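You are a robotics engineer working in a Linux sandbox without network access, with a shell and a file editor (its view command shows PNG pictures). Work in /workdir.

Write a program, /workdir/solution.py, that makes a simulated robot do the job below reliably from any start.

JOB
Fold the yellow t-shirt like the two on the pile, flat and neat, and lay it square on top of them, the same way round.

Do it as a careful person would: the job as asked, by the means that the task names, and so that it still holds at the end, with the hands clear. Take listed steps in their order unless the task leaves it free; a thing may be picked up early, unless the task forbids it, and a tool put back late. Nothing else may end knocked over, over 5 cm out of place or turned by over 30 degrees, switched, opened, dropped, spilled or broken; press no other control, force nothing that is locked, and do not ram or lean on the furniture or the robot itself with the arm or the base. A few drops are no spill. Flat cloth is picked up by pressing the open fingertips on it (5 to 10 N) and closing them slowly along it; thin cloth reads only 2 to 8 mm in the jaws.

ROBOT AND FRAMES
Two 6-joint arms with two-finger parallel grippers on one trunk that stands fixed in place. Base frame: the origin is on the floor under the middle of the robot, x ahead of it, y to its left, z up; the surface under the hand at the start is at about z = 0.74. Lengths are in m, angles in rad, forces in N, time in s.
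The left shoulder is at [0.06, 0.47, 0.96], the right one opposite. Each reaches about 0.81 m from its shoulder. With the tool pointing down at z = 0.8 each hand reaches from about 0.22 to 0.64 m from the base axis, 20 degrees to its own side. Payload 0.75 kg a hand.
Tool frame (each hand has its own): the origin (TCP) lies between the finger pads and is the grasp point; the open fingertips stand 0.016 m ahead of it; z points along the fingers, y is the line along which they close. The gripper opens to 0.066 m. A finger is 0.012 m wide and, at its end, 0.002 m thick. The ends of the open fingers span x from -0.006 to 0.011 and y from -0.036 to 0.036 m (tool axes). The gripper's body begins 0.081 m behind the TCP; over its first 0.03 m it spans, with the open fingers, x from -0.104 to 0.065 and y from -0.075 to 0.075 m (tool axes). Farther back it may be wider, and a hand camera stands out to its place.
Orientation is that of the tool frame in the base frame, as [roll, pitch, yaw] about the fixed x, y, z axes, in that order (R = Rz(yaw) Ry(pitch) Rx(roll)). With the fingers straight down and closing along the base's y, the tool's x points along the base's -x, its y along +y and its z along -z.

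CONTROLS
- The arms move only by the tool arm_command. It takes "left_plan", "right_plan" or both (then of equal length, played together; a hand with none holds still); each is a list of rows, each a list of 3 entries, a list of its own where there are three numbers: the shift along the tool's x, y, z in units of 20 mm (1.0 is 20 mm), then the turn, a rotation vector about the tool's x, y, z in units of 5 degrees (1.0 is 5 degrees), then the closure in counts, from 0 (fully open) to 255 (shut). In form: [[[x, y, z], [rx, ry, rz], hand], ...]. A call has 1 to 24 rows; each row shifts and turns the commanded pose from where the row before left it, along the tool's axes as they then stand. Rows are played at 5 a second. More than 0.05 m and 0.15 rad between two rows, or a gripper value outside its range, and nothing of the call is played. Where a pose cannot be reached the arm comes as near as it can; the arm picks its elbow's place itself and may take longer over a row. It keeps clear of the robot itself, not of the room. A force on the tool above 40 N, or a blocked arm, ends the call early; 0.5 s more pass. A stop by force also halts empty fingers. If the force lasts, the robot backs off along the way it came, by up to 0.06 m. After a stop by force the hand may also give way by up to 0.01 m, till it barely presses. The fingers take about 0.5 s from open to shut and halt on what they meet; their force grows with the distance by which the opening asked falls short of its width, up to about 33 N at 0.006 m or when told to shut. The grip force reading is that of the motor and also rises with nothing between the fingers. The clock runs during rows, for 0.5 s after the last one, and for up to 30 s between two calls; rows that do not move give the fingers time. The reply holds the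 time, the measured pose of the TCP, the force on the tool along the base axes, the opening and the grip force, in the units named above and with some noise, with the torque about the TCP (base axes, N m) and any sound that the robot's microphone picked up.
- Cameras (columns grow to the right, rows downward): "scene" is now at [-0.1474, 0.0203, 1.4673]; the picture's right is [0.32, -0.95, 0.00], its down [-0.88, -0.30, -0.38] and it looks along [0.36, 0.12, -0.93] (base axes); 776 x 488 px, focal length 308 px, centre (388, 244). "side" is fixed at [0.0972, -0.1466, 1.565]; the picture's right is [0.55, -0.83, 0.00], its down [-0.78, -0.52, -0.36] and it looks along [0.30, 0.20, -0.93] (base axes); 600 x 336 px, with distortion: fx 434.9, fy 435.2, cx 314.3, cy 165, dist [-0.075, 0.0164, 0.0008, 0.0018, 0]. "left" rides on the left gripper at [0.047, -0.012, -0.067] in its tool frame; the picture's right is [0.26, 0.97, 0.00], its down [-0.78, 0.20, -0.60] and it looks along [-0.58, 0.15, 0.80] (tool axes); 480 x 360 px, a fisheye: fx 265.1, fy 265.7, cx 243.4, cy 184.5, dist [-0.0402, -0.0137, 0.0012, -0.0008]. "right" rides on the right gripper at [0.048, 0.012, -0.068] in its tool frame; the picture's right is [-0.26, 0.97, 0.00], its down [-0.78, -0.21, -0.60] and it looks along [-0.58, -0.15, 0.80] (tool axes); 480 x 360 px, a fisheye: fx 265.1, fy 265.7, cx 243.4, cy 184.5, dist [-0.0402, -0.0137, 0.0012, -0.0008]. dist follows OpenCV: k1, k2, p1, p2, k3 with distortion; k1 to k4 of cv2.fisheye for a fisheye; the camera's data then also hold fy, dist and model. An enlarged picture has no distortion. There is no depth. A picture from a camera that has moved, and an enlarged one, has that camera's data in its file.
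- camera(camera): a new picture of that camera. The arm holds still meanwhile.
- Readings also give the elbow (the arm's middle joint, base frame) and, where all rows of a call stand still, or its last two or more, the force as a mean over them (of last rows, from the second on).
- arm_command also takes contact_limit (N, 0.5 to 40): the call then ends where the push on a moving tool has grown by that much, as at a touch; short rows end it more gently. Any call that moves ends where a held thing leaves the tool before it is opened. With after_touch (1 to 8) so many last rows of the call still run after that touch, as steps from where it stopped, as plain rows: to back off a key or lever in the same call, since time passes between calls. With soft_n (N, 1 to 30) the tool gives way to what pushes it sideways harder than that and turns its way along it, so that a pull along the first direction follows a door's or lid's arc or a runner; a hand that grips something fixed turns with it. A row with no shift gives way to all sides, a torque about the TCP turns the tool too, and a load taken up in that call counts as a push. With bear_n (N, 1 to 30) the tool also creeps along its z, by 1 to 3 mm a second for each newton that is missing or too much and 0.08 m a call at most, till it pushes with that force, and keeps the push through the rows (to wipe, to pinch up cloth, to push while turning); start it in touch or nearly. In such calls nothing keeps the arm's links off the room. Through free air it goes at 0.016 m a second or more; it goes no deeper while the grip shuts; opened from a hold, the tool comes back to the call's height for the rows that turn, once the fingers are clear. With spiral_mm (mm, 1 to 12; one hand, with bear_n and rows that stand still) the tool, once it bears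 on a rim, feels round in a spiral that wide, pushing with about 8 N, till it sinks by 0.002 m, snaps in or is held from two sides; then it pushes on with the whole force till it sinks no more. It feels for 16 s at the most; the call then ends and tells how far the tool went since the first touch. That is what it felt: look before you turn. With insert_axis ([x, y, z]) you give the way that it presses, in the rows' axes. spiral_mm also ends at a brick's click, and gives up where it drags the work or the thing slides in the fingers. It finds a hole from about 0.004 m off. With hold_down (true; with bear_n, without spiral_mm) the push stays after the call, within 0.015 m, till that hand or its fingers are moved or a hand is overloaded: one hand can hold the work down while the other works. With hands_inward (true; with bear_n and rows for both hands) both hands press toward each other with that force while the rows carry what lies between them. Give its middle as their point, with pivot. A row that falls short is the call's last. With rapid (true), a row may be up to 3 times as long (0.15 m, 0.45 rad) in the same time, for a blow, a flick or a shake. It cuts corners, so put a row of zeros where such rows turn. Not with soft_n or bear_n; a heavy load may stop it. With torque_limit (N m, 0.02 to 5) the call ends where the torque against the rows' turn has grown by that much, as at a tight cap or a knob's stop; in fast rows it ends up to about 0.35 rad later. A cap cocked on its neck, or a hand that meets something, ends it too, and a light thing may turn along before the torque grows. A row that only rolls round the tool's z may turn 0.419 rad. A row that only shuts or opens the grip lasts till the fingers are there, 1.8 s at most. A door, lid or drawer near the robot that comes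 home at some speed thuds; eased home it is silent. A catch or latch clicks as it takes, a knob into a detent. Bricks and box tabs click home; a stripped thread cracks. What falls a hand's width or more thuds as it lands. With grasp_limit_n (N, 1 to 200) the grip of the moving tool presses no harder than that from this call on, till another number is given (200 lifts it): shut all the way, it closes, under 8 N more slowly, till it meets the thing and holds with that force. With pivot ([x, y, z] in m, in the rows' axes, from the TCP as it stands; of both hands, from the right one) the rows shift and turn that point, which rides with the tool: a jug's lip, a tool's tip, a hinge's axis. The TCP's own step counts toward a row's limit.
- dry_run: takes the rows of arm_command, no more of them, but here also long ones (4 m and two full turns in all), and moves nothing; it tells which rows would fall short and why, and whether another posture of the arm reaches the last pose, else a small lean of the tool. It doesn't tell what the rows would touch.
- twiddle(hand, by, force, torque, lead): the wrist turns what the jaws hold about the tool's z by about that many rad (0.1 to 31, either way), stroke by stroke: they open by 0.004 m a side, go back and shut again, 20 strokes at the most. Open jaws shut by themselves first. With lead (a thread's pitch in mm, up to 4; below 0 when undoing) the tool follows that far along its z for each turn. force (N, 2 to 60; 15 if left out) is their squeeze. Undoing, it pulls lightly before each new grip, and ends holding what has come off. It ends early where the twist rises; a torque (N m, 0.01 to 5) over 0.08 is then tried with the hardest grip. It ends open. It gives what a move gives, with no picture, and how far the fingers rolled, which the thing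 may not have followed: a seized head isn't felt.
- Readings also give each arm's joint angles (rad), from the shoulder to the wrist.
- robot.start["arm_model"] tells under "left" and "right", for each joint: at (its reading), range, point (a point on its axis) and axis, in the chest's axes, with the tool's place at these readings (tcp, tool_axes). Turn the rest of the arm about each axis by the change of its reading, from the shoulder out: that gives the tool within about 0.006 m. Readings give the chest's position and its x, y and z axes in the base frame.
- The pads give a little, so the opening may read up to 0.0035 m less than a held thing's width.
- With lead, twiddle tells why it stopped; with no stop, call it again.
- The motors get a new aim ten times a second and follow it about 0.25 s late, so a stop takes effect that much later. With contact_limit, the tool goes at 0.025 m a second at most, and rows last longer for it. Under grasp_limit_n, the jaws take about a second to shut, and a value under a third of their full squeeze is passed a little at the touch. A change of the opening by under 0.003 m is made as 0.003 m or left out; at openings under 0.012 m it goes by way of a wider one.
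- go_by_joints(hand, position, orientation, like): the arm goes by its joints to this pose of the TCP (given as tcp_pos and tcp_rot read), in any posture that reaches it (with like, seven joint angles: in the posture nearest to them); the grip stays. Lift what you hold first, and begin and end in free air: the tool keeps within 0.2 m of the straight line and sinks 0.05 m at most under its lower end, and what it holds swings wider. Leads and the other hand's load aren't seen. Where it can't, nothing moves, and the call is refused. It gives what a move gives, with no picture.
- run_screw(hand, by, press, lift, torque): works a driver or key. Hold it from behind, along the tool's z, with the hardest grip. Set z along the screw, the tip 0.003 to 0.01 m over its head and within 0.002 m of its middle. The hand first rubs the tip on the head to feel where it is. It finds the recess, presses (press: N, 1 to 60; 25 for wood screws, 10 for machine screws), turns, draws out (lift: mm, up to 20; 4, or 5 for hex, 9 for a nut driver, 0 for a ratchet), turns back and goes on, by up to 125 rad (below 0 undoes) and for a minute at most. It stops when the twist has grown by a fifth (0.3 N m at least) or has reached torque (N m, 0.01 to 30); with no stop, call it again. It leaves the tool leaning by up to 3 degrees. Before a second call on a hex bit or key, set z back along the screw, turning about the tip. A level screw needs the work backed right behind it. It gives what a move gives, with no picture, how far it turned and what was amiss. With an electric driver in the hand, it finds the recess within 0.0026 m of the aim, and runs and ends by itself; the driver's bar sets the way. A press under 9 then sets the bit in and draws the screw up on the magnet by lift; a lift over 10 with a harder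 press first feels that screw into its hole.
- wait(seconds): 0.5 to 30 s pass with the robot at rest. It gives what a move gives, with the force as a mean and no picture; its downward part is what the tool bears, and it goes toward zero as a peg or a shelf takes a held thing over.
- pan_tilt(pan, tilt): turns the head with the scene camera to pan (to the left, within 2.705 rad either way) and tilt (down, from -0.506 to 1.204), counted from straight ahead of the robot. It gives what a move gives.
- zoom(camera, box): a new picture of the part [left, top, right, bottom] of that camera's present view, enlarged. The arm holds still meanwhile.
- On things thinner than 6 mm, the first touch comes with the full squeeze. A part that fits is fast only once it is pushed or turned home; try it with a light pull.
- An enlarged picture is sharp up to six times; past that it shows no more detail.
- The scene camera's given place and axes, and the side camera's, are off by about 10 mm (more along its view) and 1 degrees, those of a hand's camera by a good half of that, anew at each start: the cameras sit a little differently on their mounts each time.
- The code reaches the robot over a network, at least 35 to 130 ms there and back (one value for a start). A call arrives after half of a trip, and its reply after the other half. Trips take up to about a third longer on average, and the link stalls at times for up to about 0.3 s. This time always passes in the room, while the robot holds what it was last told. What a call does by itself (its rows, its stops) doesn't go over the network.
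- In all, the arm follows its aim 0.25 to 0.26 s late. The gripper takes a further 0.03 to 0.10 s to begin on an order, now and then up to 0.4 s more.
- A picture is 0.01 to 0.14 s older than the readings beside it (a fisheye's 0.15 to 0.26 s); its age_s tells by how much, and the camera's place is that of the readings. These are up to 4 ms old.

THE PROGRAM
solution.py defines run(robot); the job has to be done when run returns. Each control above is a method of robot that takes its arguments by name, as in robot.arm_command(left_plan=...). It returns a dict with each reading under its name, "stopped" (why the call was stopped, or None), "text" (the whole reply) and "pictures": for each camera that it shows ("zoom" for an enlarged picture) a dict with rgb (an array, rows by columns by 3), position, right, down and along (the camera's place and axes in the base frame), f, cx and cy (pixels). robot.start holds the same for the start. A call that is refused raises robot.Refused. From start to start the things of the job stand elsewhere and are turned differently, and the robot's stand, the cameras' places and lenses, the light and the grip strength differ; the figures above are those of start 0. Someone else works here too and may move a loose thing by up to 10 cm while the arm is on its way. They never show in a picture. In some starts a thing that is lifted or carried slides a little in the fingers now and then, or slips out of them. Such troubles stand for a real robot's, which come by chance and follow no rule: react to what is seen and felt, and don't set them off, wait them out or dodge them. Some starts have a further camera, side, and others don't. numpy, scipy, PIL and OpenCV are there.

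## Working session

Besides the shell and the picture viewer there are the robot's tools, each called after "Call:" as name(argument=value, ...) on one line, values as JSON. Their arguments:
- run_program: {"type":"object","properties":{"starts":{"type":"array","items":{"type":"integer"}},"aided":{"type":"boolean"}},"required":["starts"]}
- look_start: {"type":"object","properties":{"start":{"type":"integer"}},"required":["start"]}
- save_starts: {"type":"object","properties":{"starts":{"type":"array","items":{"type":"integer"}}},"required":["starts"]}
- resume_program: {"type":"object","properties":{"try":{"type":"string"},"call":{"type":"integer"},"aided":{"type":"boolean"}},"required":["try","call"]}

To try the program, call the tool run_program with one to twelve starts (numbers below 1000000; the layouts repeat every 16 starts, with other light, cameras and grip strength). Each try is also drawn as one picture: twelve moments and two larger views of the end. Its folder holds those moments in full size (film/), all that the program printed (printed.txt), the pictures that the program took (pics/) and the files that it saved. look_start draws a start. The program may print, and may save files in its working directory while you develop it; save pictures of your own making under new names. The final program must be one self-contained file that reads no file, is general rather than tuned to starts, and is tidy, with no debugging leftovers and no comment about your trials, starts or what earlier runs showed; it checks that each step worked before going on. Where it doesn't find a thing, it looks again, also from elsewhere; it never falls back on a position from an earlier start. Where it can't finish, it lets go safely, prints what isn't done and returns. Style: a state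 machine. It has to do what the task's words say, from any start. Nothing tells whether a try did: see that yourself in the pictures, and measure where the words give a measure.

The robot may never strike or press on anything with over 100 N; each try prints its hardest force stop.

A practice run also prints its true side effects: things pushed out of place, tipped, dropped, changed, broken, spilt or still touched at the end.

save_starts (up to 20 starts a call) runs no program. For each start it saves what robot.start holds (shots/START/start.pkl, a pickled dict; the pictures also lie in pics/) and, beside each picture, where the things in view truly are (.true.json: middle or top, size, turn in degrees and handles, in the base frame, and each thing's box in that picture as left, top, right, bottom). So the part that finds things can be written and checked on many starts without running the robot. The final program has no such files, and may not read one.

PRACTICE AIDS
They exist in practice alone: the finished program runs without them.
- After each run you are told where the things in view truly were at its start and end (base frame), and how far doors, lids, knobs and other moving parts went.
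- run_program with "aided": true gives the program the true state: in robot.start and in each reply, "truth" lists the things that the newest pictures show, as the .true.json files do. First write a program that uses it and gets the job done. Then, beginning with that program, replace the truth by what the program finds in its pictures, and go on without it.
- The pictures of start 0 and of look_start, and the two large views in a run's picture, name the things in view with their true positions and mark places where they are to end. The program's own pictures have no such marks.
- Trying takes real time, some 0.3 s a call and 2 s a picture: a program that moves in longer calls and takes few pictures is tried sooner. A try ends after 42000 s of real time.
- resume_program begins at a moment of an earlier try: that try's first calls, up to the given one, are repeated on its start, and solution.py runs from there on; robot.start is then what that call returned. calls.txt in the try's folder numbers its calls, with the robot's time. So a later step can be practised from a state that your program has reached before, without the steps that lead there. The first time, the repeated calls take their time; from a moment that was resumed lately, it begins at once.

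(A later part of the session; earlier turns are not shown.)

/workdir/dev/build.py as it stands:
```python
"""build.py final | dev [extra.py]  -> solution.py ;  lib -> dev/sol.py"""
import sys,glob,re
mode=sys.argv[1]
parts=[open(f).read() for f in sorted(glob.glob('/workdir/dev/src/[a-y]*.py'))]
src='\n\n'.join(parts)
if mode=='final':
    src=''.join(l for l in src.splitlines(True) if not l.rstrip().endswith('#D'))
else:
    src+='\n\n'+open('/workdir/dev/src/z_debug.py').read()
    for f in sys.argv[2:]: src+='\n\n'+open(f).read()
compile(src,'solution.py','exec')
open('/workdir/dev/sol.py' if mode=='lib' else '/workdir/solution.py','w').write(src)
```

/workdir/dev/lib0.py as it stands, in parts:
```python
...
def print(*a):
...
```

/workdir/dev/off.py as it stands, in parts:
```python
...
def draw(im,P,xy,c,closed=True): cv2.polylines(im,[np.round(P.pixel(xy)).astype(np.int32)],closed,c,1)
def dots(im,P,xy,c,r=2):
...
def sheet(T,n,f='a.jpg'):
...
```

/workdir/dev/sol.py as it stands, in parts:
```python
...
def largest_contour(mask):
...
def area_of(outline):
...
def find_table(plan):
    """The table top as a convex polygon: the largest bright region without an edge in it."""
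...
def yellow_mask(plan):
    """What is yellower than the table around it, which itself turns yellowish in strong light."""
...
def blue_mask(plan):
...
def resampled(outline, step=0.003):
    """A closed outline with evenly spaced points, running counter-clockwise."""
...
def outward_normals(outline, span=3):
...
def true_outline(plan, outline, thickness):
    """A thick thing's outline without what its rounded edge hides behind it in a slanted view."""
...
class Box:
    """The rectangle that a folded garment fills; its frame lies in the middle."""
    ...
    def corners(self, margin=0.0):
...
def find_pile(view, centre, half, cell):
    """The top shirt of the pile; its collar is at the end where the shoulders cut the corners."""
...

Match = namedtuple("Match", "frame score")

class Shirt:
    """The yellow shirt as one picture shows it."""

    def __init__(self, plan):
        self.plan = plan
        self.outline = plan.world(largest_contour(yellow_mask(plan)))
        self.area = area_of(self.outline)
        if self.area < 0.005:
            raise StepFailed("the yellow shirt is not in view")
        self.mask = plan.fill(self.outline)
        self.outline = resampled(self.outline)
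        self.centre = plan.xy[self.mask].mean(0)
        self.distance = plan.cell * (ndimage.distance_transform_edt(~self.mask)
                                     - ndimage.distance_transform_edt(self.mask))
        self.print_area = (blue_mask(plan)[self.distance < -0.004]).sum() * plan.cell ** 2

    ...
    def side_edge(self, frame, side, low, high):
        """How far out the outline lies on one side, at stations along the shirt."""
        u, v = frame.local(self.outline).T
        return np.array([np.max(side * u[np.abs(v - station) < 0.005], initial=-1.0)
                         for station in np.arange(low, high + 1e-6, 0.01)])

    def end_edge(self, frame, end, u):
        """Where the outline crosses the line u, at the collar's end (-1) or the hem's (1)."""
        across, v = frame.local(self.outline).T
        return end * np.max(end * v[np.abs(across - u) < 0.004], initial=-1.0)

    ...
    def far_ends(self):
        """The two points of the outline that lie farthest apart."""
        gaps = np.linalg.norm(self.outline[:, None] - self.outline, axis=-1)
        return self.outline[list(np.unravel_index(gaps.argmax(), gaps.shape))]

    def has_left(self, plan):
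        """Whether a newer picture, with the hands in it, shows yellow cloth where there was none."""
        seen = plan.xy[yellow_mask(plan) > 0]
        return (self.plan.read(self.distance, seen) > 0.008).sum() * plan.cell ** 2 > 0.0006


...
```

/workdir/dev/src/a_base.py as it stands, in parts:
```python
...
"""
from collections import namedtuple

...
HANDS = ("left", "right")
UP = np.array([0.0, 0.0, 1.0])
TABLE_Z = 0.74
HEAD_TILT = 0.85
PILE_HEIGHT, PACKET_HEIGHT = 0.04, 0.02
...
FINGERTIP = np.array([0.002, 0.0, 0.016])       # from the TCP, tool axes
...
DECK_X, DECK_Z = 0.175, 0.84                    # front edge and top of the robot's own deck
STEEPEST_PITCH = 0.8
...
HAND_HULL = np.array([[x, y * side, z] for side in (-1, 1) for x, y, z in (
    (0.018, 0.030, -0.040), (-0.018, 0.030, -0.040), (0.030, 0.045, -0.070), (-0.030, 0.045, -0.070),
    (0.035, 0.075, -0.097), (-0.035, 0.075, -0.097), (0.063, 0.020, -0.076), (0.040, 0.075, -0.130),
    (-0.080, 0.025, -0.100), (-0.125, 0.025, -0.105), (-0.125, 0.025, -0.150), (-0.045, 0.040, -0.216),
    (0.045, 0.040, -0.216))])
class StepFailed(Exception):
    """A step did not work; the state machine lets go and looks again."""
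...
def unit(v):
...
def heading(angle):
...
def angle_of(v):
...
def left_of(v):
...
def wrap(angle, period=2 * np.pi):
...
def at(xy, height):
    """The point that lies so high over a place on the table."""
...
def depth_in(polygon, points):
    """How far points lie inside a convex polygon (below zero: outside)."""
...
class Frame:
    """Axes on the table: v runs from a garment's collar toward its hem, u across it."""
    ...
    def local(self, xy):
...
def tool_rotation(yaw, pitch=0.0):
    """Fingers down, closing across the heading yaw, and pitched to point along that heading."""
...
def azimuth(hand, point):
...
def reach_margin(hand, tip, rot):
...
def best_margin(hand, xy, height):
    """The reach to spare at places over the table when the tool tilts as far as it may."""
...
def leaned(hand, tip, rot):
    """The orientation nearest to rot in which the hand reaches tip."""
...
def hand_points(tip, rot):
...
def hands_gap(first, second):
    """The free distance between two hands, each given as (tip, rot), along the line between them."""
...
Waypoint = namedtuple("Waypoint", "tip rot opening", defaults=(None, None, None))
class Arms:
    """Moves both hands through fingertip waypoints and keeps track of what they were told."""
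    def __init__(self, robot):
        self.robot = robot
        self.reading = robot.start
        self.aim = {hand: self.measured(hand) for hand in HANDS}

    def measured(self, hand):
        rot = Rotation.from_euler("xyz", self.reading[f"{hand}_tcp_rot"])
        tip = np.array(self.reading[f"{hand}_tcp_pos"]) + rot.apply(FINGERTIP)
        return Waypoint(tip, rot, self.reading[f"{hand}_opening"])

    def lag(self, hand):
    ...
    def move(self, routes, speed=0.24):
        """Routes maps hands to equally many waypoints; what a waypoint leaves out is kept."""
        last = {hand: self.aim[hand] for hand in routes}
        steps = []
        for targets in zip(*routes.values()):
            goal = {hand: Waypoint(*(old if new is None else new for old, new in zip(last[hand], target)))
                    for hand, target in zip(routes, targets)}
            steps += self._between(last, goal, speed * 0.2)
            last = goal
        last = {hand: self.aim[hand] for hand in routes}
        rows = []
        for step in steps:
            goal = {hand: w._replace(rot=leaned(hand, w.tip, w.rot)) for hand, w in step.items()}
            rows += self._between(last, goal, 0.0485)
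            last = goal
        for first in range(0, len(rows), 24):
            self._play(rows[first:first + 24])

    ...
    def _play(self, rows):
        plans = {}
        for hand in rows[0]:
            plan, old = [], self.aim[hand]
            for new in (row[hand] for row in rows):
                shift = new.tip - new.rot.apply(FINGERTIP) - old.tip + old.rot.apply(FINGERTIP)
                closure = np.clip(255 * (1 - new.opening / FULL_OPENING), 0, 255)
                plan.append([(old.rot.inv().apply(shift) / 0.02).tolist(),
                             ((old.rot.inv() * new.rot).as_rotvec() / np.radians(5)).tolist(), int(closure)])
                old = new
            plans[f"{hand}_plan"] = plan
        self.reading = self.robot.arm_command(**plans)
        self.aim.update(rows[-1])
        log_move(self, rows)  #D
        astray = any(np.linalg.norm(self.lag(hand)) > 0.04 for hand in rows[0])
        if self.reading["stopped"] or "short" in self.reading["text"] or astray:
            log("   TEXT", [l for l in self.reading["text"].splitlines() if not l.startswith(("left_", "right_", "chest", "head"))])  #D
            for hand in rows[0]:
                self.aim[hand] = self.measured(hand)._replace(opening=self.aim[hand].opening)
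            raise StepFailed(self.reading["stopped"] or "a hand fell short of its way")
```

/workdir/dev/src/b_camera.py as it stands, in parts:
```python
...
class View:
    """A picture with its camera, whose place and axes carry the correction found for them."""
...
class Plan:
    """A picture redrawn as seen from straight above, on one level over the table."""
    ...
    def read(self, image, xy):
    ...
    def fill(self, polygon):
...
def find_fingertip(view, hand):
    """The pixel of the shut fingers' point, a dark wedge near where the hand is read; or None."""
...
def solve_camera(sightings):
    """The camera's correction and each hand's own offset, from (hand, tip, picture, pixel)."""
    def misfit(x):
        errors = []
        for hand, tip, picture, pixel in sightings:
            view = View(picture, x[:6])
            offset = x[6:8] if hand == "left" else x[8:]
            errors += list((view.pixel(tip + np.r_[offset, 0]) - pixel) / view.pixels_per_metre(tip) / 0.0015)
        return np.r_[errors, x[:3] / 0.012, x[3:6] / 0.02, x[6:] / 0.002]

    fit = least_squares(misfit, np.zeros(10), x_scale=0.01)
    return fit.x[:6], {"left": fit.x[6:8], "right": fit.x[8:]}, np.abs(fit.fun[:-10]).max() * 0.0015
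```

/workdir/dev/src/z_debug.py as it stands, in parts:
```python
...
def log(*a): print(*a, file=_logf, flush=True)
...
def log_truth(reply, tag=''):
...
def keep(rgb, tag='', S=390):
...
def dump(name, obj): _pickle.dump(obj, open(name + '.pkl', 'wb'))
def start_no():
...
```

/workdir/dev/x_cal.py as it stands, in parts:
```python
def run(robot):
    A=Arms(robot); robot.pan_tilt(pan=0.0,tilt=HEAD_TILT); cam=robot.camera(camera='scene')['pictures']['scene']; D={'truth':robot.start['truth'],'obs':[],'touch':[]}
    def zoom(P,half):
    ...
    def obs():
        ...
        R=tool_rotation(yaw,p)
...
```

View /workdir/tmp/a.jpg

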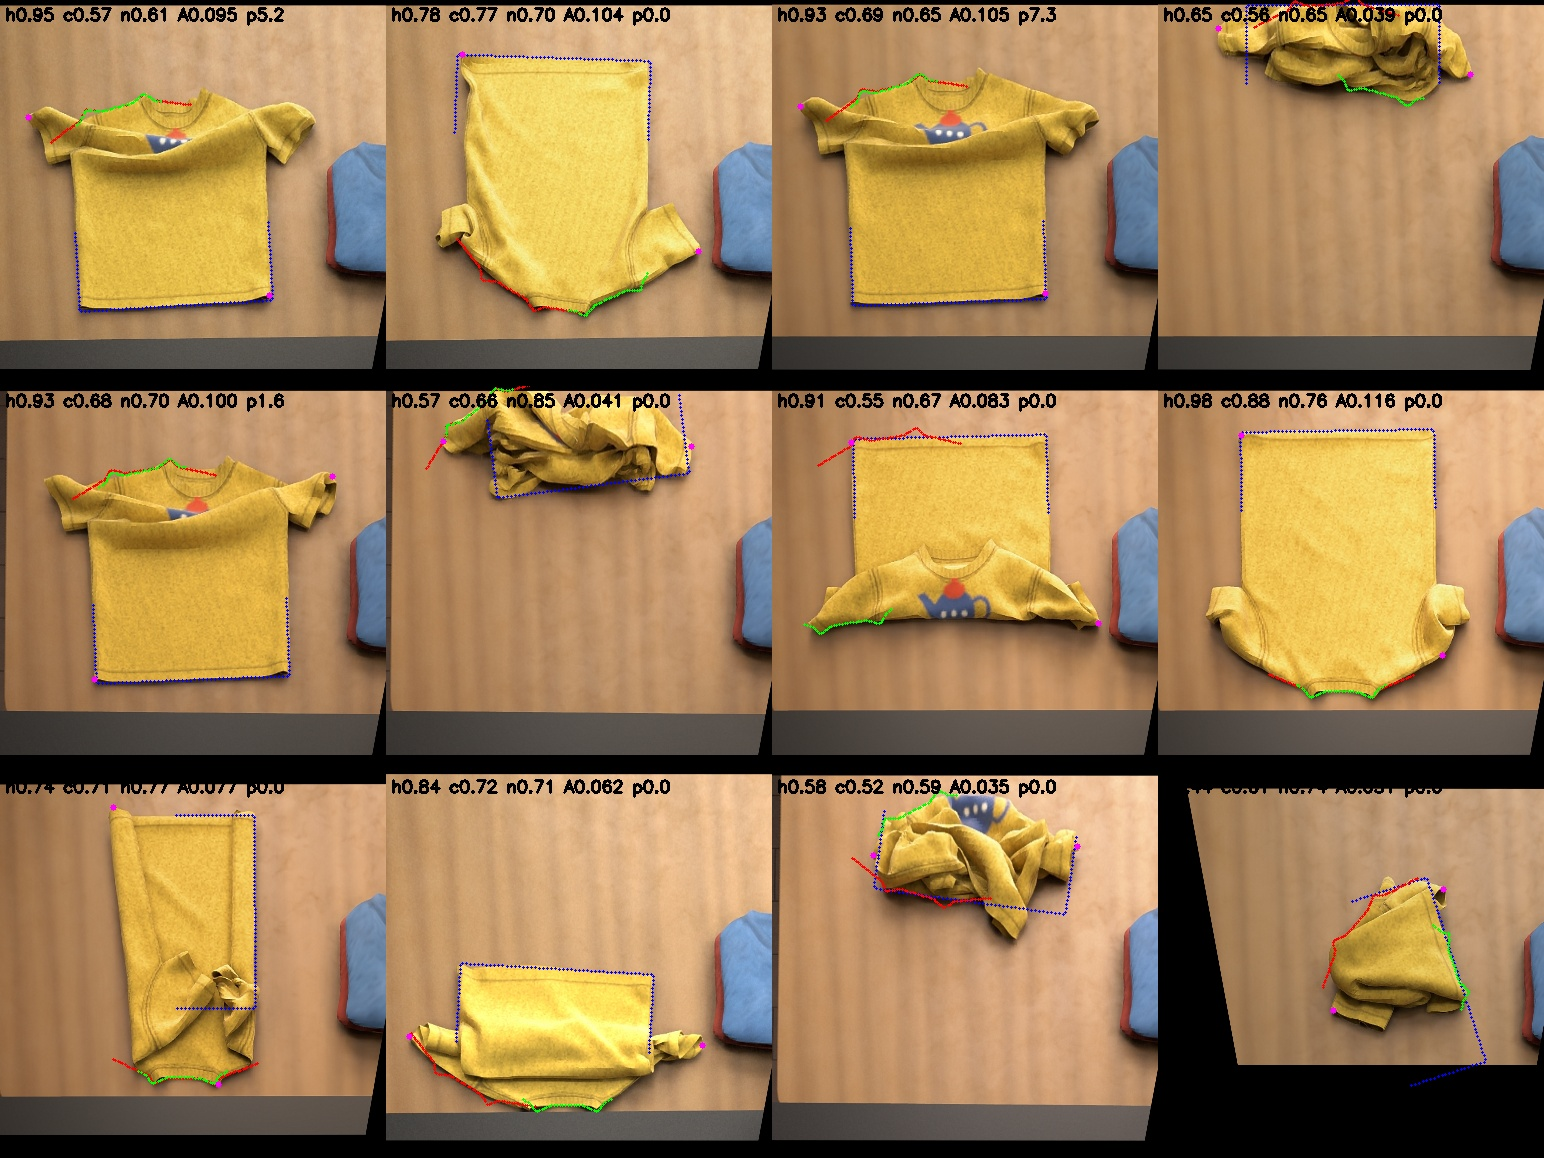

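```bash
cd /workdir; cat > dev/src/d_shirt.py <<'E'
# ---------------------------------------------------------------- the shirt

# Its pattern, in a Frame whose origin lies between the collar's tips.
HALF_WIDTH, LENGTH, ARMPIT = 0.145, 0.385, 0.165
COLLAR_TIP = 0.046
SHOULDER_END = np.array([0.115, 0.045])
SLEEVE_END = np.array([0.2, 0.13])
CREASE = 0.083
SIDES = (1, -1)

Match = namedtuple("Match", "frame score")


def hem_pattern(open_sides):
    """Points on the hem and on the sides that are not folded in, with their outward normals."""
    low, high = (side * (HALF_WIDTH if side in open_sides else CREASE) for side in (-1, 1))
    rows = [(u, LENGTH, 0, 1) for u in np.arange(low + 0.003, high, 0.006)]
    rise = 0.24 / len(open_sides) if len(open_sides) > 1 else 0.18
    rows += [(side * HALF_WIDTH, LENGTH - v, side, 0) for side in open_sides for v in np.arange(0.003, rise, 0.006)]
    return np.array(rows)[:, :2], np.array(rows)[:, 2:]


class Shirt:
    """The yellow shirt as one picture shows it."""

    def __init__(self, plan):
        self.plan = plan
        outline = plan.world(largest_contour(yellow_mask(plan)))
        self.area = area_of(outline)
        if self.area < 0.005:
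            raise StepFailed("the yellow shirt is not in view")
        self.mask = plan.fill(outline)
        self.outline = resampled(outline)
        self.centre = plan.xy[self.mask].mean(0)
        self.distance = plan.cell * (ndimage.distance_transform_edt(~self.mask)
                                     - ndimage.distance_transform_edt(self.mask))
        self.shows_print = blue_mask(plan)[self.distance < -0.004].sum() * plan.cell ** 2 > 1e-4

    def _fit(self, pattern, poses, slack):
        """For each pose of a pattern, the share of its points that lie on an edge facing their way."""
        v = np.stack([np.cos(poses[:, 2]), np.sin(poses[:, 2])], -1)[:, None]
        u = v[..., ::-1] * [-1, 1]
        points = poses[:, None, :2] + pattern[0][:, :1] * u + (pattern[0][:, 1:] - LENGTH) * v
        normals = pattern[1][:, :1] * u + pattern[1][:, 1:] * v
        outer, inner = (self.plan.read(self.distance, points + normals * step) for step in (0.003, -0.003))
        misfit = np.hypot((outer + inner) / 2, 2 * np.minimum(outer - inner - 0.003, 0))
        return np.exp(-(misfit / slack) ** 2).mean(1)

    def hem(self, open_sides=SIDES, along=None):
        """The shirt's frame as its hem gives it, and how well that fits; along is its rough direction."""
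        pattern = hem_pattern(open_sides)
        normals = outward_normals(self.outline, 12)
        angles = (np.arctan2(normals[:, 1], normals[:, 0])[:, None] + np.radians([-8, -4, 0, 4, 8])).ravel()
        poses = np.column_stack([np.repeat(self.outline, 5, axis=0), angles])
        if along is not None:
            poses = poses[np.abs(wrap(angles - angle_of(along))) < 0.6]
        pose = poses[self._fit(pattern, poses, 0.012).argmax()]
        steps = np.stack(np.meshgrid(*[np.arange(-2, 3)] * 3), -1).reshape(-1, 3)
        for size in (0.003, 0.0015, 0.0007):
            poses = pose + steps * [size, size, 8 * size]
            shares = self._fit(pattern, poses, 0.008)
            pose = poses[shares.argmax()]
        return Match(Frame(pose[:2] - LENGTH * heading(pose[2]), heading(pose[2])), shares.max())

    def side_edge(self, frame, side, low, high):
        """How far out the outline lies on one side, at stations along the shirt."""
        u, v = frame.local(self.outline).T
        return np.array([np.max(side * u[np.abs(v - station) < 0.005], initial=-1.0)
                         for station in np.arange(low, high + 1e-6, 0.01)])

    def end_edge(self, frame, end, u):
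        """Where the outline crosses the line u, at the collar's end (-1) or the hem's (1)."""
        across, v = frame.local(self.outline).T
        return end * np.max(end * v[np.abs(across - u) < 0.003], initial=-1.0)

    def collar(self, frame):
        """The middle between the collar's tips in a frame, and how clearly the two stand out."""
        top = np.array([-self.end_edge(frame, -1, u) for u in np.arange(-50, 51) * 0.002])
        middles = np.arange(38, 63)
        tips = top[middles - 23] + top[middles + 23]
        relief = (tips - (top[middles - 12] + top[middles + 12] + top[middles - 33] + top[middles + 33]) / 2) / 2
        best = relief.argmax()
        return np.array([(middles[best] - 50) * 0.002, -tips[best] / 2]), relief[best]

    def outward(self, point):
        near = self.mask & (np.linalg.norm(self.plan.xy - point, axis=-1) < 0.04)
        return unit(point - self.plan.xy[near].mean(0))

    def far_ends(self):
        """The two points of the outline that lie farthest apart."""
        gaps = np.linalg.norm(self.outline[:, None] - self.outline, axis=-1)
        return self.outline[list(np.unravel_index(gaps.argmax(), gaps.shape))]

    def has_moved(self, plan):
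        """Whether a newer picture, with the hands in it, shows yellow cloth where there was none."""
        seen = plan.xy[yellow_mask(plan) > 0]
        return (self.plan.read(self.distance, seen) > 0.008).sum() * plan.cell ** 2 > 0.0006
E
cat > dev/src/e_plan.py <<'E'
# ---------------------------------------------------------------- planning

# The open fingertips stand width apart around place, along across, and shut on the point meet.
# The hand may turn by slack from that; tip lowers the finger on the across side.
Grip = namedtuple("Grip", "place across width meet slack tip")


def edge_grip(edge, out, depth=0.02, width=0.032, slack=0.35, tip=0.0):
    """One finger stays on the cloth while the other sweeps the edge up against it."""
    anchor = edge - out * depth
    return Grip(anchor + out * width / 2, out, width, anchor, slack, tip)


def end_grip(end, out):
    """The fingers come down on both sides of something that sticks out."""
    place = end - out * 0.016
    return Grip(place, left_of(out), 0.044, place, 0.9, 0.0)


def grip_options(hand, grip, pile, level):
    """The orientations in which a hand can make a grip, best first, as (cost, turn, rot)."""
    turn, flip, pitch = (a.ravel() for a in np.meshgrid(
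        np.linspace(-grip.slack, grip.slack, 7), [-1, 1], np.arange(0.1, STEEPEST_PITCH + 0.01, 0.1)))
    yaw = angle_of(grip.across) + turn + flip * np.pi / 2
    rot = Rotation.from_euler("ZYX", np.column_stack([yaw, np.pi - pitch, -flip * grip.tip]))
    tip = at(grip.place, level)
    margin = np.minimum(reach_margin(hand, tip, rot), reach_margin(hand, at(grip.meet, level), rot))
    fingers = [[0, side * grip.width / 2, z] for side in (-1, 1) for z in (0, -0.02)]
    hull = tip + np.vstack([HAND_HULL, fingers]) @ rot.as_matrix().transpose(0, 2, 1)
    in_pile = np.minimum(depth_in(pile.corners(0.012), hull), TABLE_Z + PILE_HEIGHT + 0.008 - hull[..., 2])
    in_deck = np.minimum(DECK_X + 0.01 - hull[..., 0], DECK_Z + 0.01 - hull[..., 2]).max(1)
    away = np.abs(wrap(yaw - azimuth(hand, tip)))
    cost = (turn / grip.slack) ** 2 + 2 * (pitch - 0.3) ** 2 + 0.3 * away + 40 * np.maximum(0.02 - margin, 0)
    if level < PILE_HEIGHT:
        cost += 150 * np.maximum(in_pile.max(1), 0)
    usable = np.flatnonzero((margin > 0.002) & (in_deck < 0) & (away < 2.0))
    return [(cost[i], turn[i], rot[int(i)]) for i in usable[np.argsort(cost[usable])]]


def choose_postures(grips, pile, level=0.0):
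    """The cheapest orientations for grips by one hand or by both, with their cost; or None."""
    options = [grip_options(hand, grip, pile, level) for hand, grip in grips.items()]
    for choice in sorted(itertools.product(*options), key=lambda c: sum(option[0] for option in c)):
        poses = [(at(grip.place, level), option[2]) for grip, option in zip(grips.values(), choice)]
        if len(poses) == 1 or hands_gap(*poses) > 0.012:
            return sum(option[0] for option in choice), dict(zip(grips, (option[1:] for option in choice)))
    return None


class Spots:
    """All the ways in which a frame could lie on the table, to be rated together."""

    def __init__(self, table, pile, turns):
        self.table, self.pile = table, pile
        grid = np.meshgrid(np.arange(0.2, 0.75, 0.01), np.arange(-0.3, 0.4, 0.01), turns)
        x, y, self.turn = (a.ravel() for a in grid)
        self.origin = np.column_stack([x, y])
        self.v = np.column_stack([np.cos(self.turn), np.sin(self.turn)])
        self.cost = 0.03 * np.abs(wrap(self.turn - np.mean(turns)))

    def world(self, u, v):
        return self.origin + u * self.v[:, ::-1] * [-1, 1] + v * self.v

    def want(self, margin, enough, weight=1.0):
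        """A margin costs a little under enough, and much under zero."""
        self.cost += weight * (np.maximum(enough - margin, 0) + 10 * np.maximum(-margin, 0))

    def on_table(self, u, v, inside=0.0, weight=1.0):
        self.want(depth_in(self.table, self.world(u, v)) - inside, 0.02, weight)

    def off_pile(self, u, v, weight=1.0):
        self.want(-depth_in(self.pile.corners(0.015), self.world(u, v)), 0.02, weight)

    def in_reach(self, hands, u, v, height, weight=1.0):
        self.want(np.max([best_margin(hand, self.world(u, v), height) for hand in hands], 0) - 0.005, 0.04, weight)

    def best(self):
        index = self.cost.argmin()
        return Frame(self.origin[index], self.v[index])


def folding_spot(table, pile):
    """Where the shirt is to lie face down, its collar toward the robot."""
    spots = Spots(table, pile, np.radians(np.arange(-50, 51, 5)))
    for side, hand in zip(SIDES, HANDS):
        spots.on_table(side * COLLAR_TIP, 0.0, 0.005)
        spots.on_table(side * HALF_WIDTH, LENGTH, 0.015)
        spots.on_table(side * (SLEEVE_END[0] + 0.02), SLEEVE_END[1], 0.005)
        spots.off_pile(side * (SLEEVE_END[0] + 0.02), SLEEVE_END[1])
        for v in np.linspace(0.05, LENGTH, 6):
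            spots.off_pile(side * HALF_WIDTH, v, 0.5)
        spots.want(spots.world(side * SHOULDER_END[0], SHOULDER_END[1])[:, 0] - DECK_X - 0.095, 0.01)
        spots.in_reach([hand], side * SHOULDER_END[0], SHOULDER_END[1], 0.015)
        spots.in_reach([hand], side * SHOULDER_END[0], LENGTH + 0.03, LENGTH - 0.04)
        spots.in_reach(HANDS, side * SLEEVE_END[0], SLEEVE_END[1], 0.0)
        spots.in_reach([hand], side * 0.06, LENGTH - 0.02, 0.0, 0.2)
    spots.in_reach(["right"], 0.0, LENGTH / 2, 0.0)
    return spots.best()


def opening_spot(table, pile, span):
    """Where two hands, span apart, are to end when they lay the shirt away from the robot."""
    spots = Spots(table, pile, np.radians(np.arange(-50, 51, 5)))
    for side, hand in zip(SIDES, HANDS):
        spots.on_table(side * span / 2, 0.0, 0.01)
        spots.on_table(side * HALF_WIDTH, -0.24, 0.0, 0.3)
        spots.off_pile(side * (span / 2 + 0.05), 0.0)
        for v in np.linspace(-0.24, 0.0, 4):
            spots.off_pile(side * HALF_WIDTH, v, 0.5)
        spots.want(spots.world(side * HALF_WIDTH, -0.29)[:, 0] - DECK_X - 0.02, 0.02)
        spots.in_reach([hand], side * span / 2, 0.0, 0.02)
        spots.in_reach([hand], side * span / 2, -0.31, 0.3)
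        spots.in_reach([hand], side * SHOULDER_END[0], 0.045, 0.0)
    return spots.best()
E
cat > dev/src/f_machine.py <<'E'
# ---------------------------------------------------------------- the job

PARKED = {"left": Waypoint(at([0.24, 0.5], 0.27), tool_rotation(-0.7, 0.3)),
          "right": Waypoint(at([0.24, -0.5], 0.27), tool_rotation(0.7, 0.3))}
PRESS = 0.005
SLEEVE_SPAN = 0.39
SLEEVE_PULL = 0.015
SLEEVE_AXIS = 0.6
HEM_SHORT = 0.015


def arc(start, end, rise, last, count=7):
    """Waypoints on half an ellipse from one place on the table to so high over another."""
    angles = np.linspace(0, np.pi, count + 1)[1:]
    shares = (1 - np.cos(angles)) / 2
    return [Waypoint(at(start + (end - start) * share, rise * np.sin(angle) + 0.008 + (last - 0.008) * share))
            for share, angle in zip(shares, angles)]


def letting_go(tip, way, sweep=0.025):
    """Waypoints that open the fingers a little, stroke the pinched edge flat along way, and rise."""
    return [Waypoint(tip + np.r_[way * sweep * share, rise], None, 0.022)
            for share, rise in ((0.15, 0.0), (0.45, 0.0), (0.8, 0.0), (1.0, 0.01), (1.0, 0.04), (1.0, 0.08))]


class Folder:
    """The state machine: each state is a method that returns the next one."""

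    def __init__(self, robot):
        self.robot = robot
        self.arms = Arms(robot)
        self.correction = np.zeros(6)
        self.overview = self.table = self.pile = self.shirt = self.frame = None
        self.open_sides = SIDES

    # ------------------------------------------------------------ looking

    def zoom(self, corners):
        """An enlarged picture that holds these points."""
        view = View(self.overview, self.correction)
        pixels = view.pixel(corners)
        limit = np.array(view.rgb.shape[1::-1]) - 1
        box = np.r_[np.clip(pixels.min(0), 0, limit - 20), np.clip(pixels.max(0), 20, limit)]
        picture = self.robot.zoom(camera="scene", box=[int(edge) for edge in box])["pictures"]["zoom"]
        return View(picture, self.correction)

    def zoom_on(self, centre, half, height=0.0):
        return self.zoom([at(centre + half * np.array([i, j]), height) for i in (-1, 1) for j in (-1, 1)])

    def zoom_on_table(self):
        return self.zoom([at([x, y], 0.0) for x, y in ((0.35, 0.66), (0.35, -0.66), (0.12, 0.0), (1.0, 0.0))])

    def park(self, hands=HANDS, opening=0.032):
        routes = {}
        for hand in hands:
            tip = self.arms.aim[hand].tip
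            routes[hand] = [Waypoint(at(tip, max(tip[2] - TABLE_Z, 0.1))), PARKED[hand]._replace(opening=opening)]
        self.arms.move(routes)

    def see_pile(self, wide):
        rough = find_pile(wide, [0.5, 0.0], 0.65, 0.003)
        pile = rough and find_pile(self.zoom_on(rough.frame.origin, 0.16, 0.03), rough.frame.origin, 0.17, 0.00125)
        if not pile:
            raise StepFailed("the pile is not in view")
        self.pile = pile

    def look(self, height=0.004):
        """Takes the hands out of the way and finds the shirt anew."""
        self.park()
        wide = self.zoom_on_table()
        outline = Shirt(Plan(wide, [0.5, 0.0], 0.65, 0.004, height)).outline
        centre, half = (outline.min(0) + outline.max(0)) / 2, np.ptp(outline, axis=0).max() / 2 + 0.05
        self.shirt = Shirt(Plan(self.zoom_on(centre, half - 0.02, height), centre, half, 0.00125, height))
        show(self)  #D
        return wide

    # ------------------------------------------------------------ handling

    def pinch(self, grips, level=0.0, squash=0.0):
        """Pinches up the cloth on the table or on the pile, and returns where the fingers met."""
        chosen = choose_postures(grips, self.pile, level)
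        if not chosen:
            raise StepFailed("the shirt lies out of reach")
        log("   pinch", grips, {h: (round(t, 2), r.as_euler("ZYX")) for h, (t, r) in chosen[1].items()})  #D
        self.arms.move({hand: [Waypoint(at(grips[hand].place, level + 0.09), rot, grips[hand].width),
                               Waypoint(at(grips[hand].place, level + 0.035), rot)]
                        for hand, (_, rot) in chosen[1].items()})
        old = self.shirt.plan
        view = self.zoom_on(old.centre, old.count * old.cell)
        if self.shirt.has_moved(Plan(view, old.centre, old.count * old.cell, 0.002, level + 0.004)):
            raise StepFailed("the shirt was moved")
        routes = {}
        for hand, grip in grips.items():
            place, meet = (xy - 0.7 * self.arms.lag(hand)[:2] for xy in (grip.place, grip.meet))
            low = level + squash - PRESS
            routes[hand] = [Waypoint(at(place, low + rise)) for rise in (0.02, 0.009, 0.002, 0.0)]
            routes[hand] += [Waypoint(at(place + (meet - place) * share, low + 0.0005 + 0.0015 * share), None,
                                      grip.width * (1 - share)) for share in (1 / 3, 2 / 3, 1.0)]
            routes[hand] += [Waypoint(at(meet, low + rise)) for rise in (0.004, 0.009, 0.018)]
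        self.arms.move(routes)
        self.check_hold(grips)
        return {hand: grip.meet for hand, grip in grips.items()}

    def check_hold(self, hands):
        for hand in hands:
            if self.arms.measured(hand).opening < 0.0006:
                raise StepFailed(f"the {hand} hand holds no cloth")

    def carry(self, frame, span, path, speed=0.24):
        """Both hands, span apart across a frame's axis, go through (v, height) along it."""
        self.arms.move({hand: [Waypoint(at(frame.world([side * span / 2, v]), height),
                                        tool_rotation(angle_of(frame.v) - side * 1.4, 0.55)) for v, height in path]
                        for side, hand in zip(SIDES, HANDS)}, speed)
        self.check_hold(HANDS)

    def lift(self, hands, height):
        self.arms.move({hand: [Waypoint(at(self.arms.aim[hand].tip, height))] for hand in hands})

    def let_go(self, ways):
        self.arms.move({hand: letting_go(self.arms.aim[hand].tip, way) for hand, way in ways.items()})

    def for_both(self, grips):
        """Two grips, each given to the hand that is better placed for it."""
        choices = [dict(zip(HANDS, order)) for order in (grips, grips[::-1])]
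        choices = [c for c in choices if (c["left"].place - c["right"].place)[1] > -0.03]
        rated = [(choose_postures(choice, self.pile), choice) for choice in choices]
        rated = [(postures[0], choice) for postures, choice in rated if postures]
        if not rated:
            raise StepFailed("the shirt lies out of reach")
        return min(rated, key=lambda item: item[0])[1]

    def for_one(self, grip, end):
        """The hand that is best placed to make a grip and to carry it to a place."""
        rated = [(choose_postures({hand: grip}, self.pile), best_margin(hand, end, 0.015), hand) for hand in HANDS]
        rated = [(postures[0] + 30 * max(0.06 - margin, 0), hand) for postures, margin, hand in rated
                 if postures and margin > 0.003]
        if not rated:
            raise StepFailed("the shirt lies out of reach")
        return min(rated)[1]

    def see_hanging(self):
        """The shirt as it hangs, drawn on the level of the hands."""
        tips = np.array([self.arms.measured(hand).tip for hand in HANDS])
        middle, across = tips.mean(0), unit(tips[0] - tips[1]) * 0.3
        view = self.zoom([middle + across, middle - across, middle + 0.08 * UP, middle - 0.42 * UP])
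        keep(view.rgb, "hang"); self.hangs = getattr(self, "hangs", []) + [(view.picture, tips)]  #D
        return Shirt(Plan(view, middle[:2] - [0.08, 0.0], 0.32, 0.002, middle[2] - TABLE_Z))

    # ------------------------------------------------------------ states

    def survey(self):
        """Finds the table, then sets the camera right by the fingertips, seen against bare table."""
        self.robot.pan_tilt(pan=0.0, tilt=HEAD_TILT)
        self.park(opening=0.0)
        self.overview = self.robot.camera(camera="scene")["pictures"]["scene"]
        wide = self.zoom_on_table()
        table = find_table(Plan(wide, [0.5, 0.0], 0.65, 0.004, 0.0))
        if table is None:
            raise StepFailed("the table is not in view")
        sightings = []
        for x, half in ((0.52, 0.11), (0.38, 0.13)):
            places = [[x + dx, y] for dx in np.arange(0, 0.11, 0.02) for y in (0.03, -0.02, -0.07)]
            ends = at([0, 0], 0.12) + np.pad(np.array(places)[:, None] + [[0, half], [0, -half]], [(0, 0), (0, 0), (0, 1)])
            clear = np.minimum(depth_in(table, wide.place(wide.pixel(ends), 0.0)).min(1), 0.06)
            self.arms.move({hand: [Waypoint(tip, tool_rotation(-side * 1.25, 0.6))]
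                            for hand, side, tip in zip(HANDS, SIDES, ends[clear.argmax()])})
            view = self.zoom_on(ends[clear.argmax()].mean(0)[:2], half + 0.08, 0.12)
            for hand in HANDS:
                pixel = find_fingertip(view, self.arms.measured(hand))
                if pixel is not None:
                    sightings.append((hand, self.arms.measured(hand).tip, view.picture, pixel))
        correction, offsets, worst = solve_camera(sightings)
        log("   camera", len(sightings), correction, offsets, worst)  #D
        if len(sightings) < 3 or worst > 0.008:
            raise StepFailed("the fingertips were not seen clearly")
        self.correction = correction
        self.arms.shift_readings(offsets)
        self.table = View(wide.picture, correction).place(wide.pixel([at(corner, 0.0) for corner in table]), 0.0)
        return self.assess

    def assess(self):
        """Chooses the next step by how the shirt lies."""
        self.see_pile(self.look())
        self.frame, score = self.shirt.hem()
        self.open_sides = SIDES
        (middle, top), relief = self.shirt.collar(self.frame)
        body = [self.shirt.side_edge(self.frame, side, ARMPIT + 0.04, LENGTH - 0.02) for side in SIDES]
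        sleeves = [self.shirt.side_edge(self.frame, side, 0.06, ARMPIT).max() for side in SIDES]
        log(f"   hem {score:.2f} collar {middle:.3f} {top:.3f} {relief:.4f} body", np.abs(np.array(body) - HALF_WIDTH).max(1), "sleeves", np.array(sleeves), self.shirt.area, self.shirt.shows_print)  #D
        if score < 0.75 or top > 0.17 or relief < 0.004:
            return self.open_heap
        flat = top < 0.015 and abs(middle) < 0.015 and np.abs(np.array(body) - HALF_WIDTH).max() < 0.02
        if flat and min(sleeves) > 0.16 and not self.shirt.shows_print:
            return self.fold_side
        return self.hang_by_shoulders

    def open_heap(self):
        """Hangs the shirt from its two far ends and lays it down away from the robot."""
        held = self.pinch(self.for_both([end_grip(end, self.shirt.outward(end)) for end in self.shirt.far_ends()]))
        self.lift(HANDS, 0.16)
        spot = opening_spot(self.table, self.pile, SLEEVE_SPAN)
        log("   spot", spot.origin, spot.v)  #D
        for span in (0.27, 0.33, SLEEVE_SPAN):
            self.carry(spot, span, [(-0.15, 0.34)])
            self.see_hanging()
        self.carry(spot, span, [(-0.3, 0.31), (-0.23, 0.25), (0.02, 0.09), (0.0, 0.02)])
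        self.let_go({"left": spot.u, "right": -spot.u})
        return self.assess

    def hang_by_shoulders(self):
        """Hangs the shirt from its shoulders and lays it down toward the robot."""
        middle = self.shirt.collar(self.frame)[0][0]
        grips = []
        for side in SIDES:
            u = middle + side * SHOULDER_END[0]
            edge = self.frame.world([u, self.shirt.end_edge(self.frame, -1, u)])
            grips.append(edge_grip(edge, unit(0.25 * side * self.frame.u - self.frame.v), 0.017, slack=0.6))
        held = self.pinch(self.for_both(grips))
        span = np.linalg.norm(held["left"] - held["right"])
        self.lift(HANDS, 0.12)
        spot = folding_spot(self.table, self.pile)
        log("   spot", spot.origin, spot.v, span)  #D
        self.carry(spot, span, [(0.28, 0.39)])
        log("   print", self.see_hanging().shows_print)  #D
        end = SHOULDER_END[1] + 0.01
        self.carry(spot, span, [(LENGTH + 0.05, 0.37), (LENGTH - 0.01, 0.3), (end + 0.035, 0.04), (end, 0.015)])
        self.let_go({hand: unit(0.4 * side * spot.u - spot.v) for side, hand in zip(SIDES, HANDS)})
        return self.assess

    def fold_side(self):
        """Lays one sleeve over the back, which takes that side of the body along."""
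        side = self.open_sides[-1]
        points = self.frame.local(self.shirt.outline)
        points = points[(side * points[:, 0] > HALF_WIDTH + 0.01) & (points[:, 1] < ARMPIT + 0.04)]
        extent = points @ [side * np.cos(SLEEVE_AXIS), np.sin(SLEEVE_AXIS)]
        end = points[extent > extent.max() - 0.008].mean(0)
        grip = edge_grip(self.frame.world(end), unit(side * self.frame.u + 0.3 * self.frame.v), slack=0.6)
        u, v = self.frame.local(grip.meet)
        goal = self.frame.world([2 * side * CREASE - u, v - SLEEVE_PULL])
        hand = self.for_one(grip, goal)
        self.pinch({hand: grip})
        route = arc(grip.meet, goal, 0.055, 0.018)
        self.arms.move({hand: route + letting_go(route[-1].tip, -side * self.frame.u)})
        self.open_sides = self.open_sides[:-1]
        return self.check_side

    def check_side(self):
        self.look()
        if self.open_sides:
            self.frame = self.shirt.hem(self.open_sides, self.frame.v).frame
        else:
            box = Box(self.shirt.outline, self.frame.v)
            self.frame = Frame(box.frame.world([0, self.shirt.end_edge(box.frame, 1, 0.0) - LENGTH]), box.frame.v)
        for side in SIDES: log("   edge", side, (1000 * self.shirt.side_edge(self.frame, side, 0.04, 0.37)[::3]).round())  #D
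        log("   collar", self.shirt.collar(self.frame))  #D
        return self.fold_side if self.open_sides else self.fold_half

    def fold_half(self):
        """Lays the hem onto the shoulders."""
        frame = self.frame
        (middle, top), _ = self.shirt.collar(frame)
        if HALF_FOLD == "hem1":
            grip = edge_grip(frame.world([0.0, LENGTH]), frame.v, 0.017)
            grips = {self.for_one(grip, frame.origin): grip}
        elif HALF_FOLD == "hem2":
            grips = self.for_both([edge_grip(frame.world([side * 0.065, LENGTH]), frame.v, 0.017, slack=0.6) for side in SIDES])
        else:
            grips = self.for_both([edge_grip(frame.world([side * 0.068, self.shirt.end_edge(frame, -1, side * 0.068)]), -frame.v, 0.022, slack=0.5) for side in SIDES])
        self.pinch(grips)
        routes = {}
        for hand, grip in grips.items():
            u, v = frame.local(grip.meet)
            goal = frame.world([u, top + LENGTH + HEM_SHORT - v])
            route = arc(grip.meet, goal, HALF_RISE, 0.028, 10)
            routes[hand] = route + letting_go(route[-1].tip, -grip.across)
        self.arms.move(routes)
        return self.check_packet

    def check_packet(self):
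        self.see_pile(self.look(PACKET_HEIGHT / 2))
        box = Box(true_outline(self.shirt.plan, self.shirt.outline, PACKET_HEIGHT), self.frame.v * (1 if HALF_FOLD != "top2" else -1))
        self.frame, self.packet = box.frame, box
        log("   packet", box.size, box.frame.local(box.outline).min(0), box.frame.local(box.outline).max(0), "pile", self.pile.size)  #D
        return self.lay_on_pile

    def lay_on_pile(self):
        """Hangs the packet from the middle of its fold and lays it on the pile, collar first."""
        edge = self.frame.world([0.0, self.packet.frame.local(self.packet.outline)[:, 1].max()])
        grip = edge_grip(edge, self.frame.v, 0.024, 0.042, 0.2, PACKET_TIP)
        self.pinch({"right": grip}, squash=0.003)
        pile, length = self.pile.frame, self.packet.size[1]
        start = self.frame.local(grip.meet)[1]
        lifting = [Waypoint(at(self.frame.world([0.0, start - back]), height)) for back, height in ((0.01, 0.06), (0.07, 0.16), (0.09, 0.27))]
        self.arms.move({"right": lifting})
        keep(self.zoom_on(self.frame.origin, 0.25, 0.15).rgb, "packet")  #D
        rot = tool_rotation(angle_of(-pile.v) + np.pi / 2, 0.3)
        end = length / 2 - 0.018
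        path = [(-length / 2 - 0.02, length + 0.02), (-length / 2 + 0.01, length - 0.025), (end - 0.035, 0.05), (end, 0.018)]
        route = [Waypoint(at(pile.world([0.0, v]), PILE_HEIGHT + height), rot) for v, height in path]
        self.arms.move({"right": [route[0]._replace(tip=route[0].tip + 0.02 * UP)]})
        keep(self.zoom_on(pile.origin, 0.25, 0.15).rgb, "over")  #D
        self.check_hold(["right"])
        self.arms.move({"right": route}, 0.15)
        self.let_go({"right": pile.v})
        return self.check_pile

    def check_pile(self):
        self.look(PILE_HEIGHT + PACKET_HEIGHT / 2)
        box = Box(true_outline(self.shirt.plan, self.shirt.outline, PACKET_HEIGHT), self.pile.frame.v)
        points = self.pile.frame.local(box.outline)
        log("   result size", box.size, "off", self.pile.frame.local(box.frame.origin), "turn", np.degrees(wrap(angle_of(box.frame.v) - angle_of(self.pile.frame.v))), points.min(0), points.max(0), "pile", self.pile.size)  #D
        return None

    def recover(self):
        """Puts down what a hand still holds, and lets go."""
        holding = [hand for hand in HANDS if self.arms.aim[hand].opening < 0.003]
        if holding:
            self.arms.move({hand: [Waypoint(at(self.arms.aim[hand].tip, 0.04)), Waypoint(None, None, 0.032)] for hand in holding})
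        return self.assess if self.table is not None else self.survey

    def run(self, state=None):
        state, failures = state or self.survey, 0
        for _ in range(14):
            try:
                checkpoint(self, state)  #D
                state = state()
            except StepFailed as failure:
                log("   FAILED", failure)  #D
                failures += 1
                state = self.recover if failures < 3 else None
            if state is None:
                return


def run(robot):
    Folder(robot).run()
E
python3 - <<'E'
s=open('dev/src/a_base.py').read()
s=s.replace("from collections import namedtuple","import itertools\nfrom collections import namedtuple")
s=s.replace('''        self.aim = {hand: self.measured(hand) for hand in HANDS}

''','''        self.offset = {hand: np.zeros(3) for hand in HANDS}
        self.aim = {hand: self.measured(hand) for hand in HANDS}

    def shift_readings(self, offsets):
        """Takes into account that the fingertips truly lie beside where they are read."""
        for hand, offset in offsets.items():
            self.offset[hand] = self.offset[hand] + np.r_[offset, 0.0]
            self.aim[hand] = self.aim[hand]._replace(tip=self.aim[hand].tip + np.r_[offset, 0.0])

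''')
s=s.replace('''+ rot.apply(FINGERTIP)
        return Waypoint''','''+ rot.apply(FINGERTIP) + self.offset[hand]
        return Waypoint''')
s=s.replace("rot=leaned(hand, w.tip, w.rot))","rot=leaned(hand, w.tip - self.offset[hand], w.rot))")
s=s.replace('"short" in self.reading["text"]','"short by" in self.reading["text"]')
open('dev/src/a_base.py','w').write(s)
s=open('dev/src/b_camera.py').read()
s=s.replace("x[6:] / 0.002]","x[6:] / 0.004]").replace("/ 0.0015)","/ 0.002)").replace(".max() * 0.0015",".max(initial=0) * 0.002")
open('dev/src/b_camera.py','w').write(s)
E
cat >> dev/src/z_debug.py <<'E'
class Counted:
    def __init__(s, r, n=0): s.r = r; s.start = r.start; s.n = n; s.last = r.start; s.Refused = getattr(r, 'Refused', Exception)
    def __getattr__(s, k):
        def f(**kw):
            out = getattr(s.r, k)(**kw); s.n += 1; s.last = out; return out
        return f
def show(m, tag=None):
    P = m.shirt.plan; im = P.rgb.copy()
    if m.pile: cv2.polylines(im, [np.round(P.pixel(m.pile.corners())).astype(np.int32)], True, (255, 0, 0), 1)
    keep(im, tag or m.state_name); log_truth(m.robot.last, 'look')
def checkpoint(m, state):
    m.state_name = state.__name__; n = getattr(m.robot, 'n', 0)
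    log(f"STATE {state.__name__} call={n} t={m.arms.reading['time_s']} real={_time.time()-_t0:.0f}")
    def plain(x):
        if isinstance(x, Waypoint): return ('Waypoint', tuple(x))
        if isinstance(x, (Frame, Box, Shirt, Plan, View, Arms)): return (type(x).__name__, {k: plain(v) for k, v in vars(x).items() if k not in ('robot', 'xy')})
        if isinstance(x, dict): return {k: plain(v) for k, v in x.items()}
        return x
    dump(f'ck{n:03d}', {k: plain(v) for k, v in vars(m).items() if k != 'robot'})
def restore(m, path):
    def rich(x):
        if isinstance(x, tuple) and len(x) == 2 and isinstance(x[0], str):
            if x[0] == 'Waypoint': return Waypoint(*x[1])
            o = object.__new__(globals()[x[0]]); vars(o).update(rich(x[1]))
            if x[0] == 'Plan':
                st = (o.count - np.arange(2*o.count))*o.cell; o.xy = np.stack(np.meshgrid(o.centre[0]+st, o.centre[1]+st, indexing='ij'), -1)
            return o
        if isinstance(x, dict): return {k: rich(v) for k, v in x.items()}
        return x
    vars(m).update(rich(_pickle.load(open(path, 'rb')))); m.arms.robot = m.robot
    return getattr(m, m.state_name)
E
cat > dev/x_run.py <<'E'
HALF_FOLD='hem1'; HALF_RISE=.1; PACKET_TIP=.2
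VARIANTS={20:dict(HALF_FOLD='hem1',SLEEVE_PULL=0.),5:dict(HALF_FOLD='hem2',SLEEVE_PULL=.015),11:dict(HALF_FOLD='top2',SLEEVE_PULL=.03),
 3:dict(HALF_FOLD='hem2',SLEEVE_PULL=.0,SLEEVE_AXIS=1.1),13:dict(HALF_FOLD='top2',SLEEVE_PULL=.015,SLEEVE_AXIS=1.1),9:dict(HALF_FOLD='hem1',SLEEVE_PULL=.03,SLEEVE_AXIS=1.1)}
def run(robot):
    globals().update(VARIANTS.get(start_no(),{}))
    try: Folder(Counted(robot)).run()
    except Exception:
        import traceback; log(traceback.format_exc())
E
python3 dev/build.py lib dev/x_run.py; cat > tmp/t3.py <<'E'
import sys; sys.path.insert(0,'/workdir/dev')
from off import *
import time
T=[]
SH=np.array([(.046,0),(.215,.1),(.18,.165),(.145,.165),(.145,.385)]); SH=np.vstack([SH,SH[::-1]*[-1,1]])
for s in [0,1,2,3,5,7,8,10,11,13,14,15]:
    D=pickle.load(open(f'../runs/005_start{s}/data.pkl','rb')); P=Plan(View(D['wide']),[.5,0],.55,.0028,0); im=P.rgb[:,:,::-1].copy()
    tb=find_table(Plan(View(D['wide']),[.5,0],.65,.004,0)); draw(im,P,tb,(0,255,0)); b=find_pile(View(D['wide']),[.5,0],.65,.003); t=time.time()
    f=folding_spot(tb,b); draw(im,P,f.world(SH),(255,0,0)); o=opening_spot(tb,b,.39); draw(im,P,o.world([(.195,0),(.145,-.24),(-.145,-.24),(-.195,0),(0,.06)]),(0,0,255)); t=time.time()-t
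    S=Shirt(Plan(View(D['heap']),D['truth'][0]['centre'][:2],.2,.00125)); m=object.__new__(Folder); m.pile=b; t2=time.time()
    try:
        G=m.for_both([end_grip(e,S.outward(e)) for e in S.far_ends()]); c=choose_postures(G,b)
        for h,(tn,r) in c[1].items(): dots(im,P,hand_points(at(G[h].place,0),r)[:,:2],(0,0,0),1); dots(im,P,G[h].place,(255,0,255))
        print(s,f.origin,np.degrees(angle_of(f.v)).round(),o.origin,np.degrees(angle_of(o.v)).round(),round(t,1),round(time.time()-t2,2),round(c[0],2),[(round(tn,2),r.as_euler('ZYX').round(2)) for tn,r in c[1].values()],S.hem().score)
    except StepFailed as e: print(s,e)
    T.append(im)
sheet(T,4)
E
python3 tmp/t3.py
```

```text
0 [0.26 0.12] -10.0 [0.57 0.02] 0.0 0.4 0.02 0.71 [(np.float64(-0.0), array([1.72, 0.4 , 3.14])), (np.float64(-0.0), array([1.93, 0.3 , 3.14]))] 0.4063624966598885
1 [ 0.28 -0.01] 0.0 [0.52 0.04] 0.0 0.4 0.02 0.53 [(np.float64(-0.0), array([ 1.37,  0.3 , -3.14])), (np.float64(-0.0), array([-1.68,  0.3 ,  3.14]))] 0.4277321678934012
2 [0.32 0.13] -10.0 [0.59 0.12] -30.0 0.4 0.01 1.56 [(np.float64(-0.0), array([ 1.54,  0.3 , -3.14])), (np.float64(-0.6), array([-2.12,  0.7 , -3.14]))] 0.4244969439194714
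3 [0.25 0.05] -5.0 [ 0.53 -0.03] 0.0 0.4 0.03 0.43 [(np.float64(-0.0), array([ 1.57,  0.3 , -3.14])), (np.float64(-0.0), array([-1.45,  0.3 , -3.14]))] 0.40041144941204704
5 [0.24 0.05] 0.0 [ 0.52 -0.02] 0.0 0.5 0.02 0.82 [(np.float64(-0.0), array([1.98, 0.3 , 3.14])), (np.float64(-0.6), array([-1.6 ,  0.4 , -3.14]))] 0.43823493653184936
7 [ 0.28 -0.05] 5.0 [ 0.52 -0.08] 0.0 0.5 0.02 0.52 [(np.float64(-0.0), array([1.8 , 0.3 , 3.14])), (np.float64(-0.0), array([-1.21,  0.3 , -3.14]))] 0.4400241152077376
8 [ 0.28 -0.16] 20.0 [ 0.55 -0.1 ] 10.0 0.4 0.02 0.63 [(np.float64(-0.0), array([1.92, 0.3 , 3.14])), (np.float64(-0.3), array([-1.45,  0.6 , -3.14]))] 0.40805860127085614
10 [ 0.36 -0.3 ] 35.0 [ 0.54 -0.16] 35.0 0.6 0.02 1.42 [(np.float64(-0.3), array([2.63, 0.7 , 3.14])), (np.float64(0.6), array([-2.84,  0.7 , -3.14]))] 0.4402767418865809
11 [0.25 0.08] -5.0 [0.58 0.  ] 0.0 0.5 0.03 0.48 [(np.float64(-0.0), array([ 1.32,  0.3 , -3.14])), (np.float64(-0.0), array([-1.77,  0.3 , -3.14]))] 0.39163844832273625
13 [0.26 0.11] -10.0 [0.51 0.01] 0.0 0.8 0.02 0.42 [(np.float64(-0.0), array([ 1.55,  0.3 , -3.14])), (np.float64(-0.0), array([-1.46,  0.3 , -3.14]))] 0.39804752583567743
14 [0.26 0.1 ] -10.0 [0.58 0.03] 0.0 0.4 0.03 1.49 [(np.float64(-0.0), array([ 1.51,  0.4 , -3.14])), (np.float64(-0.0), array([1.89, 0.3 , 3.14]))] 0.45162152219867746
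15 [ 0.29 -0.19] 25.0 [ 0.52 -0.12] 5.0 0.8 0.04 0.47 [(np.float64(-0.0), array([ 1.42,  0.3 , -3.14])), (np.float64(-0.0), array([-1.7 ,  0.3 , -3.14]))] 0.42469620861165575
```

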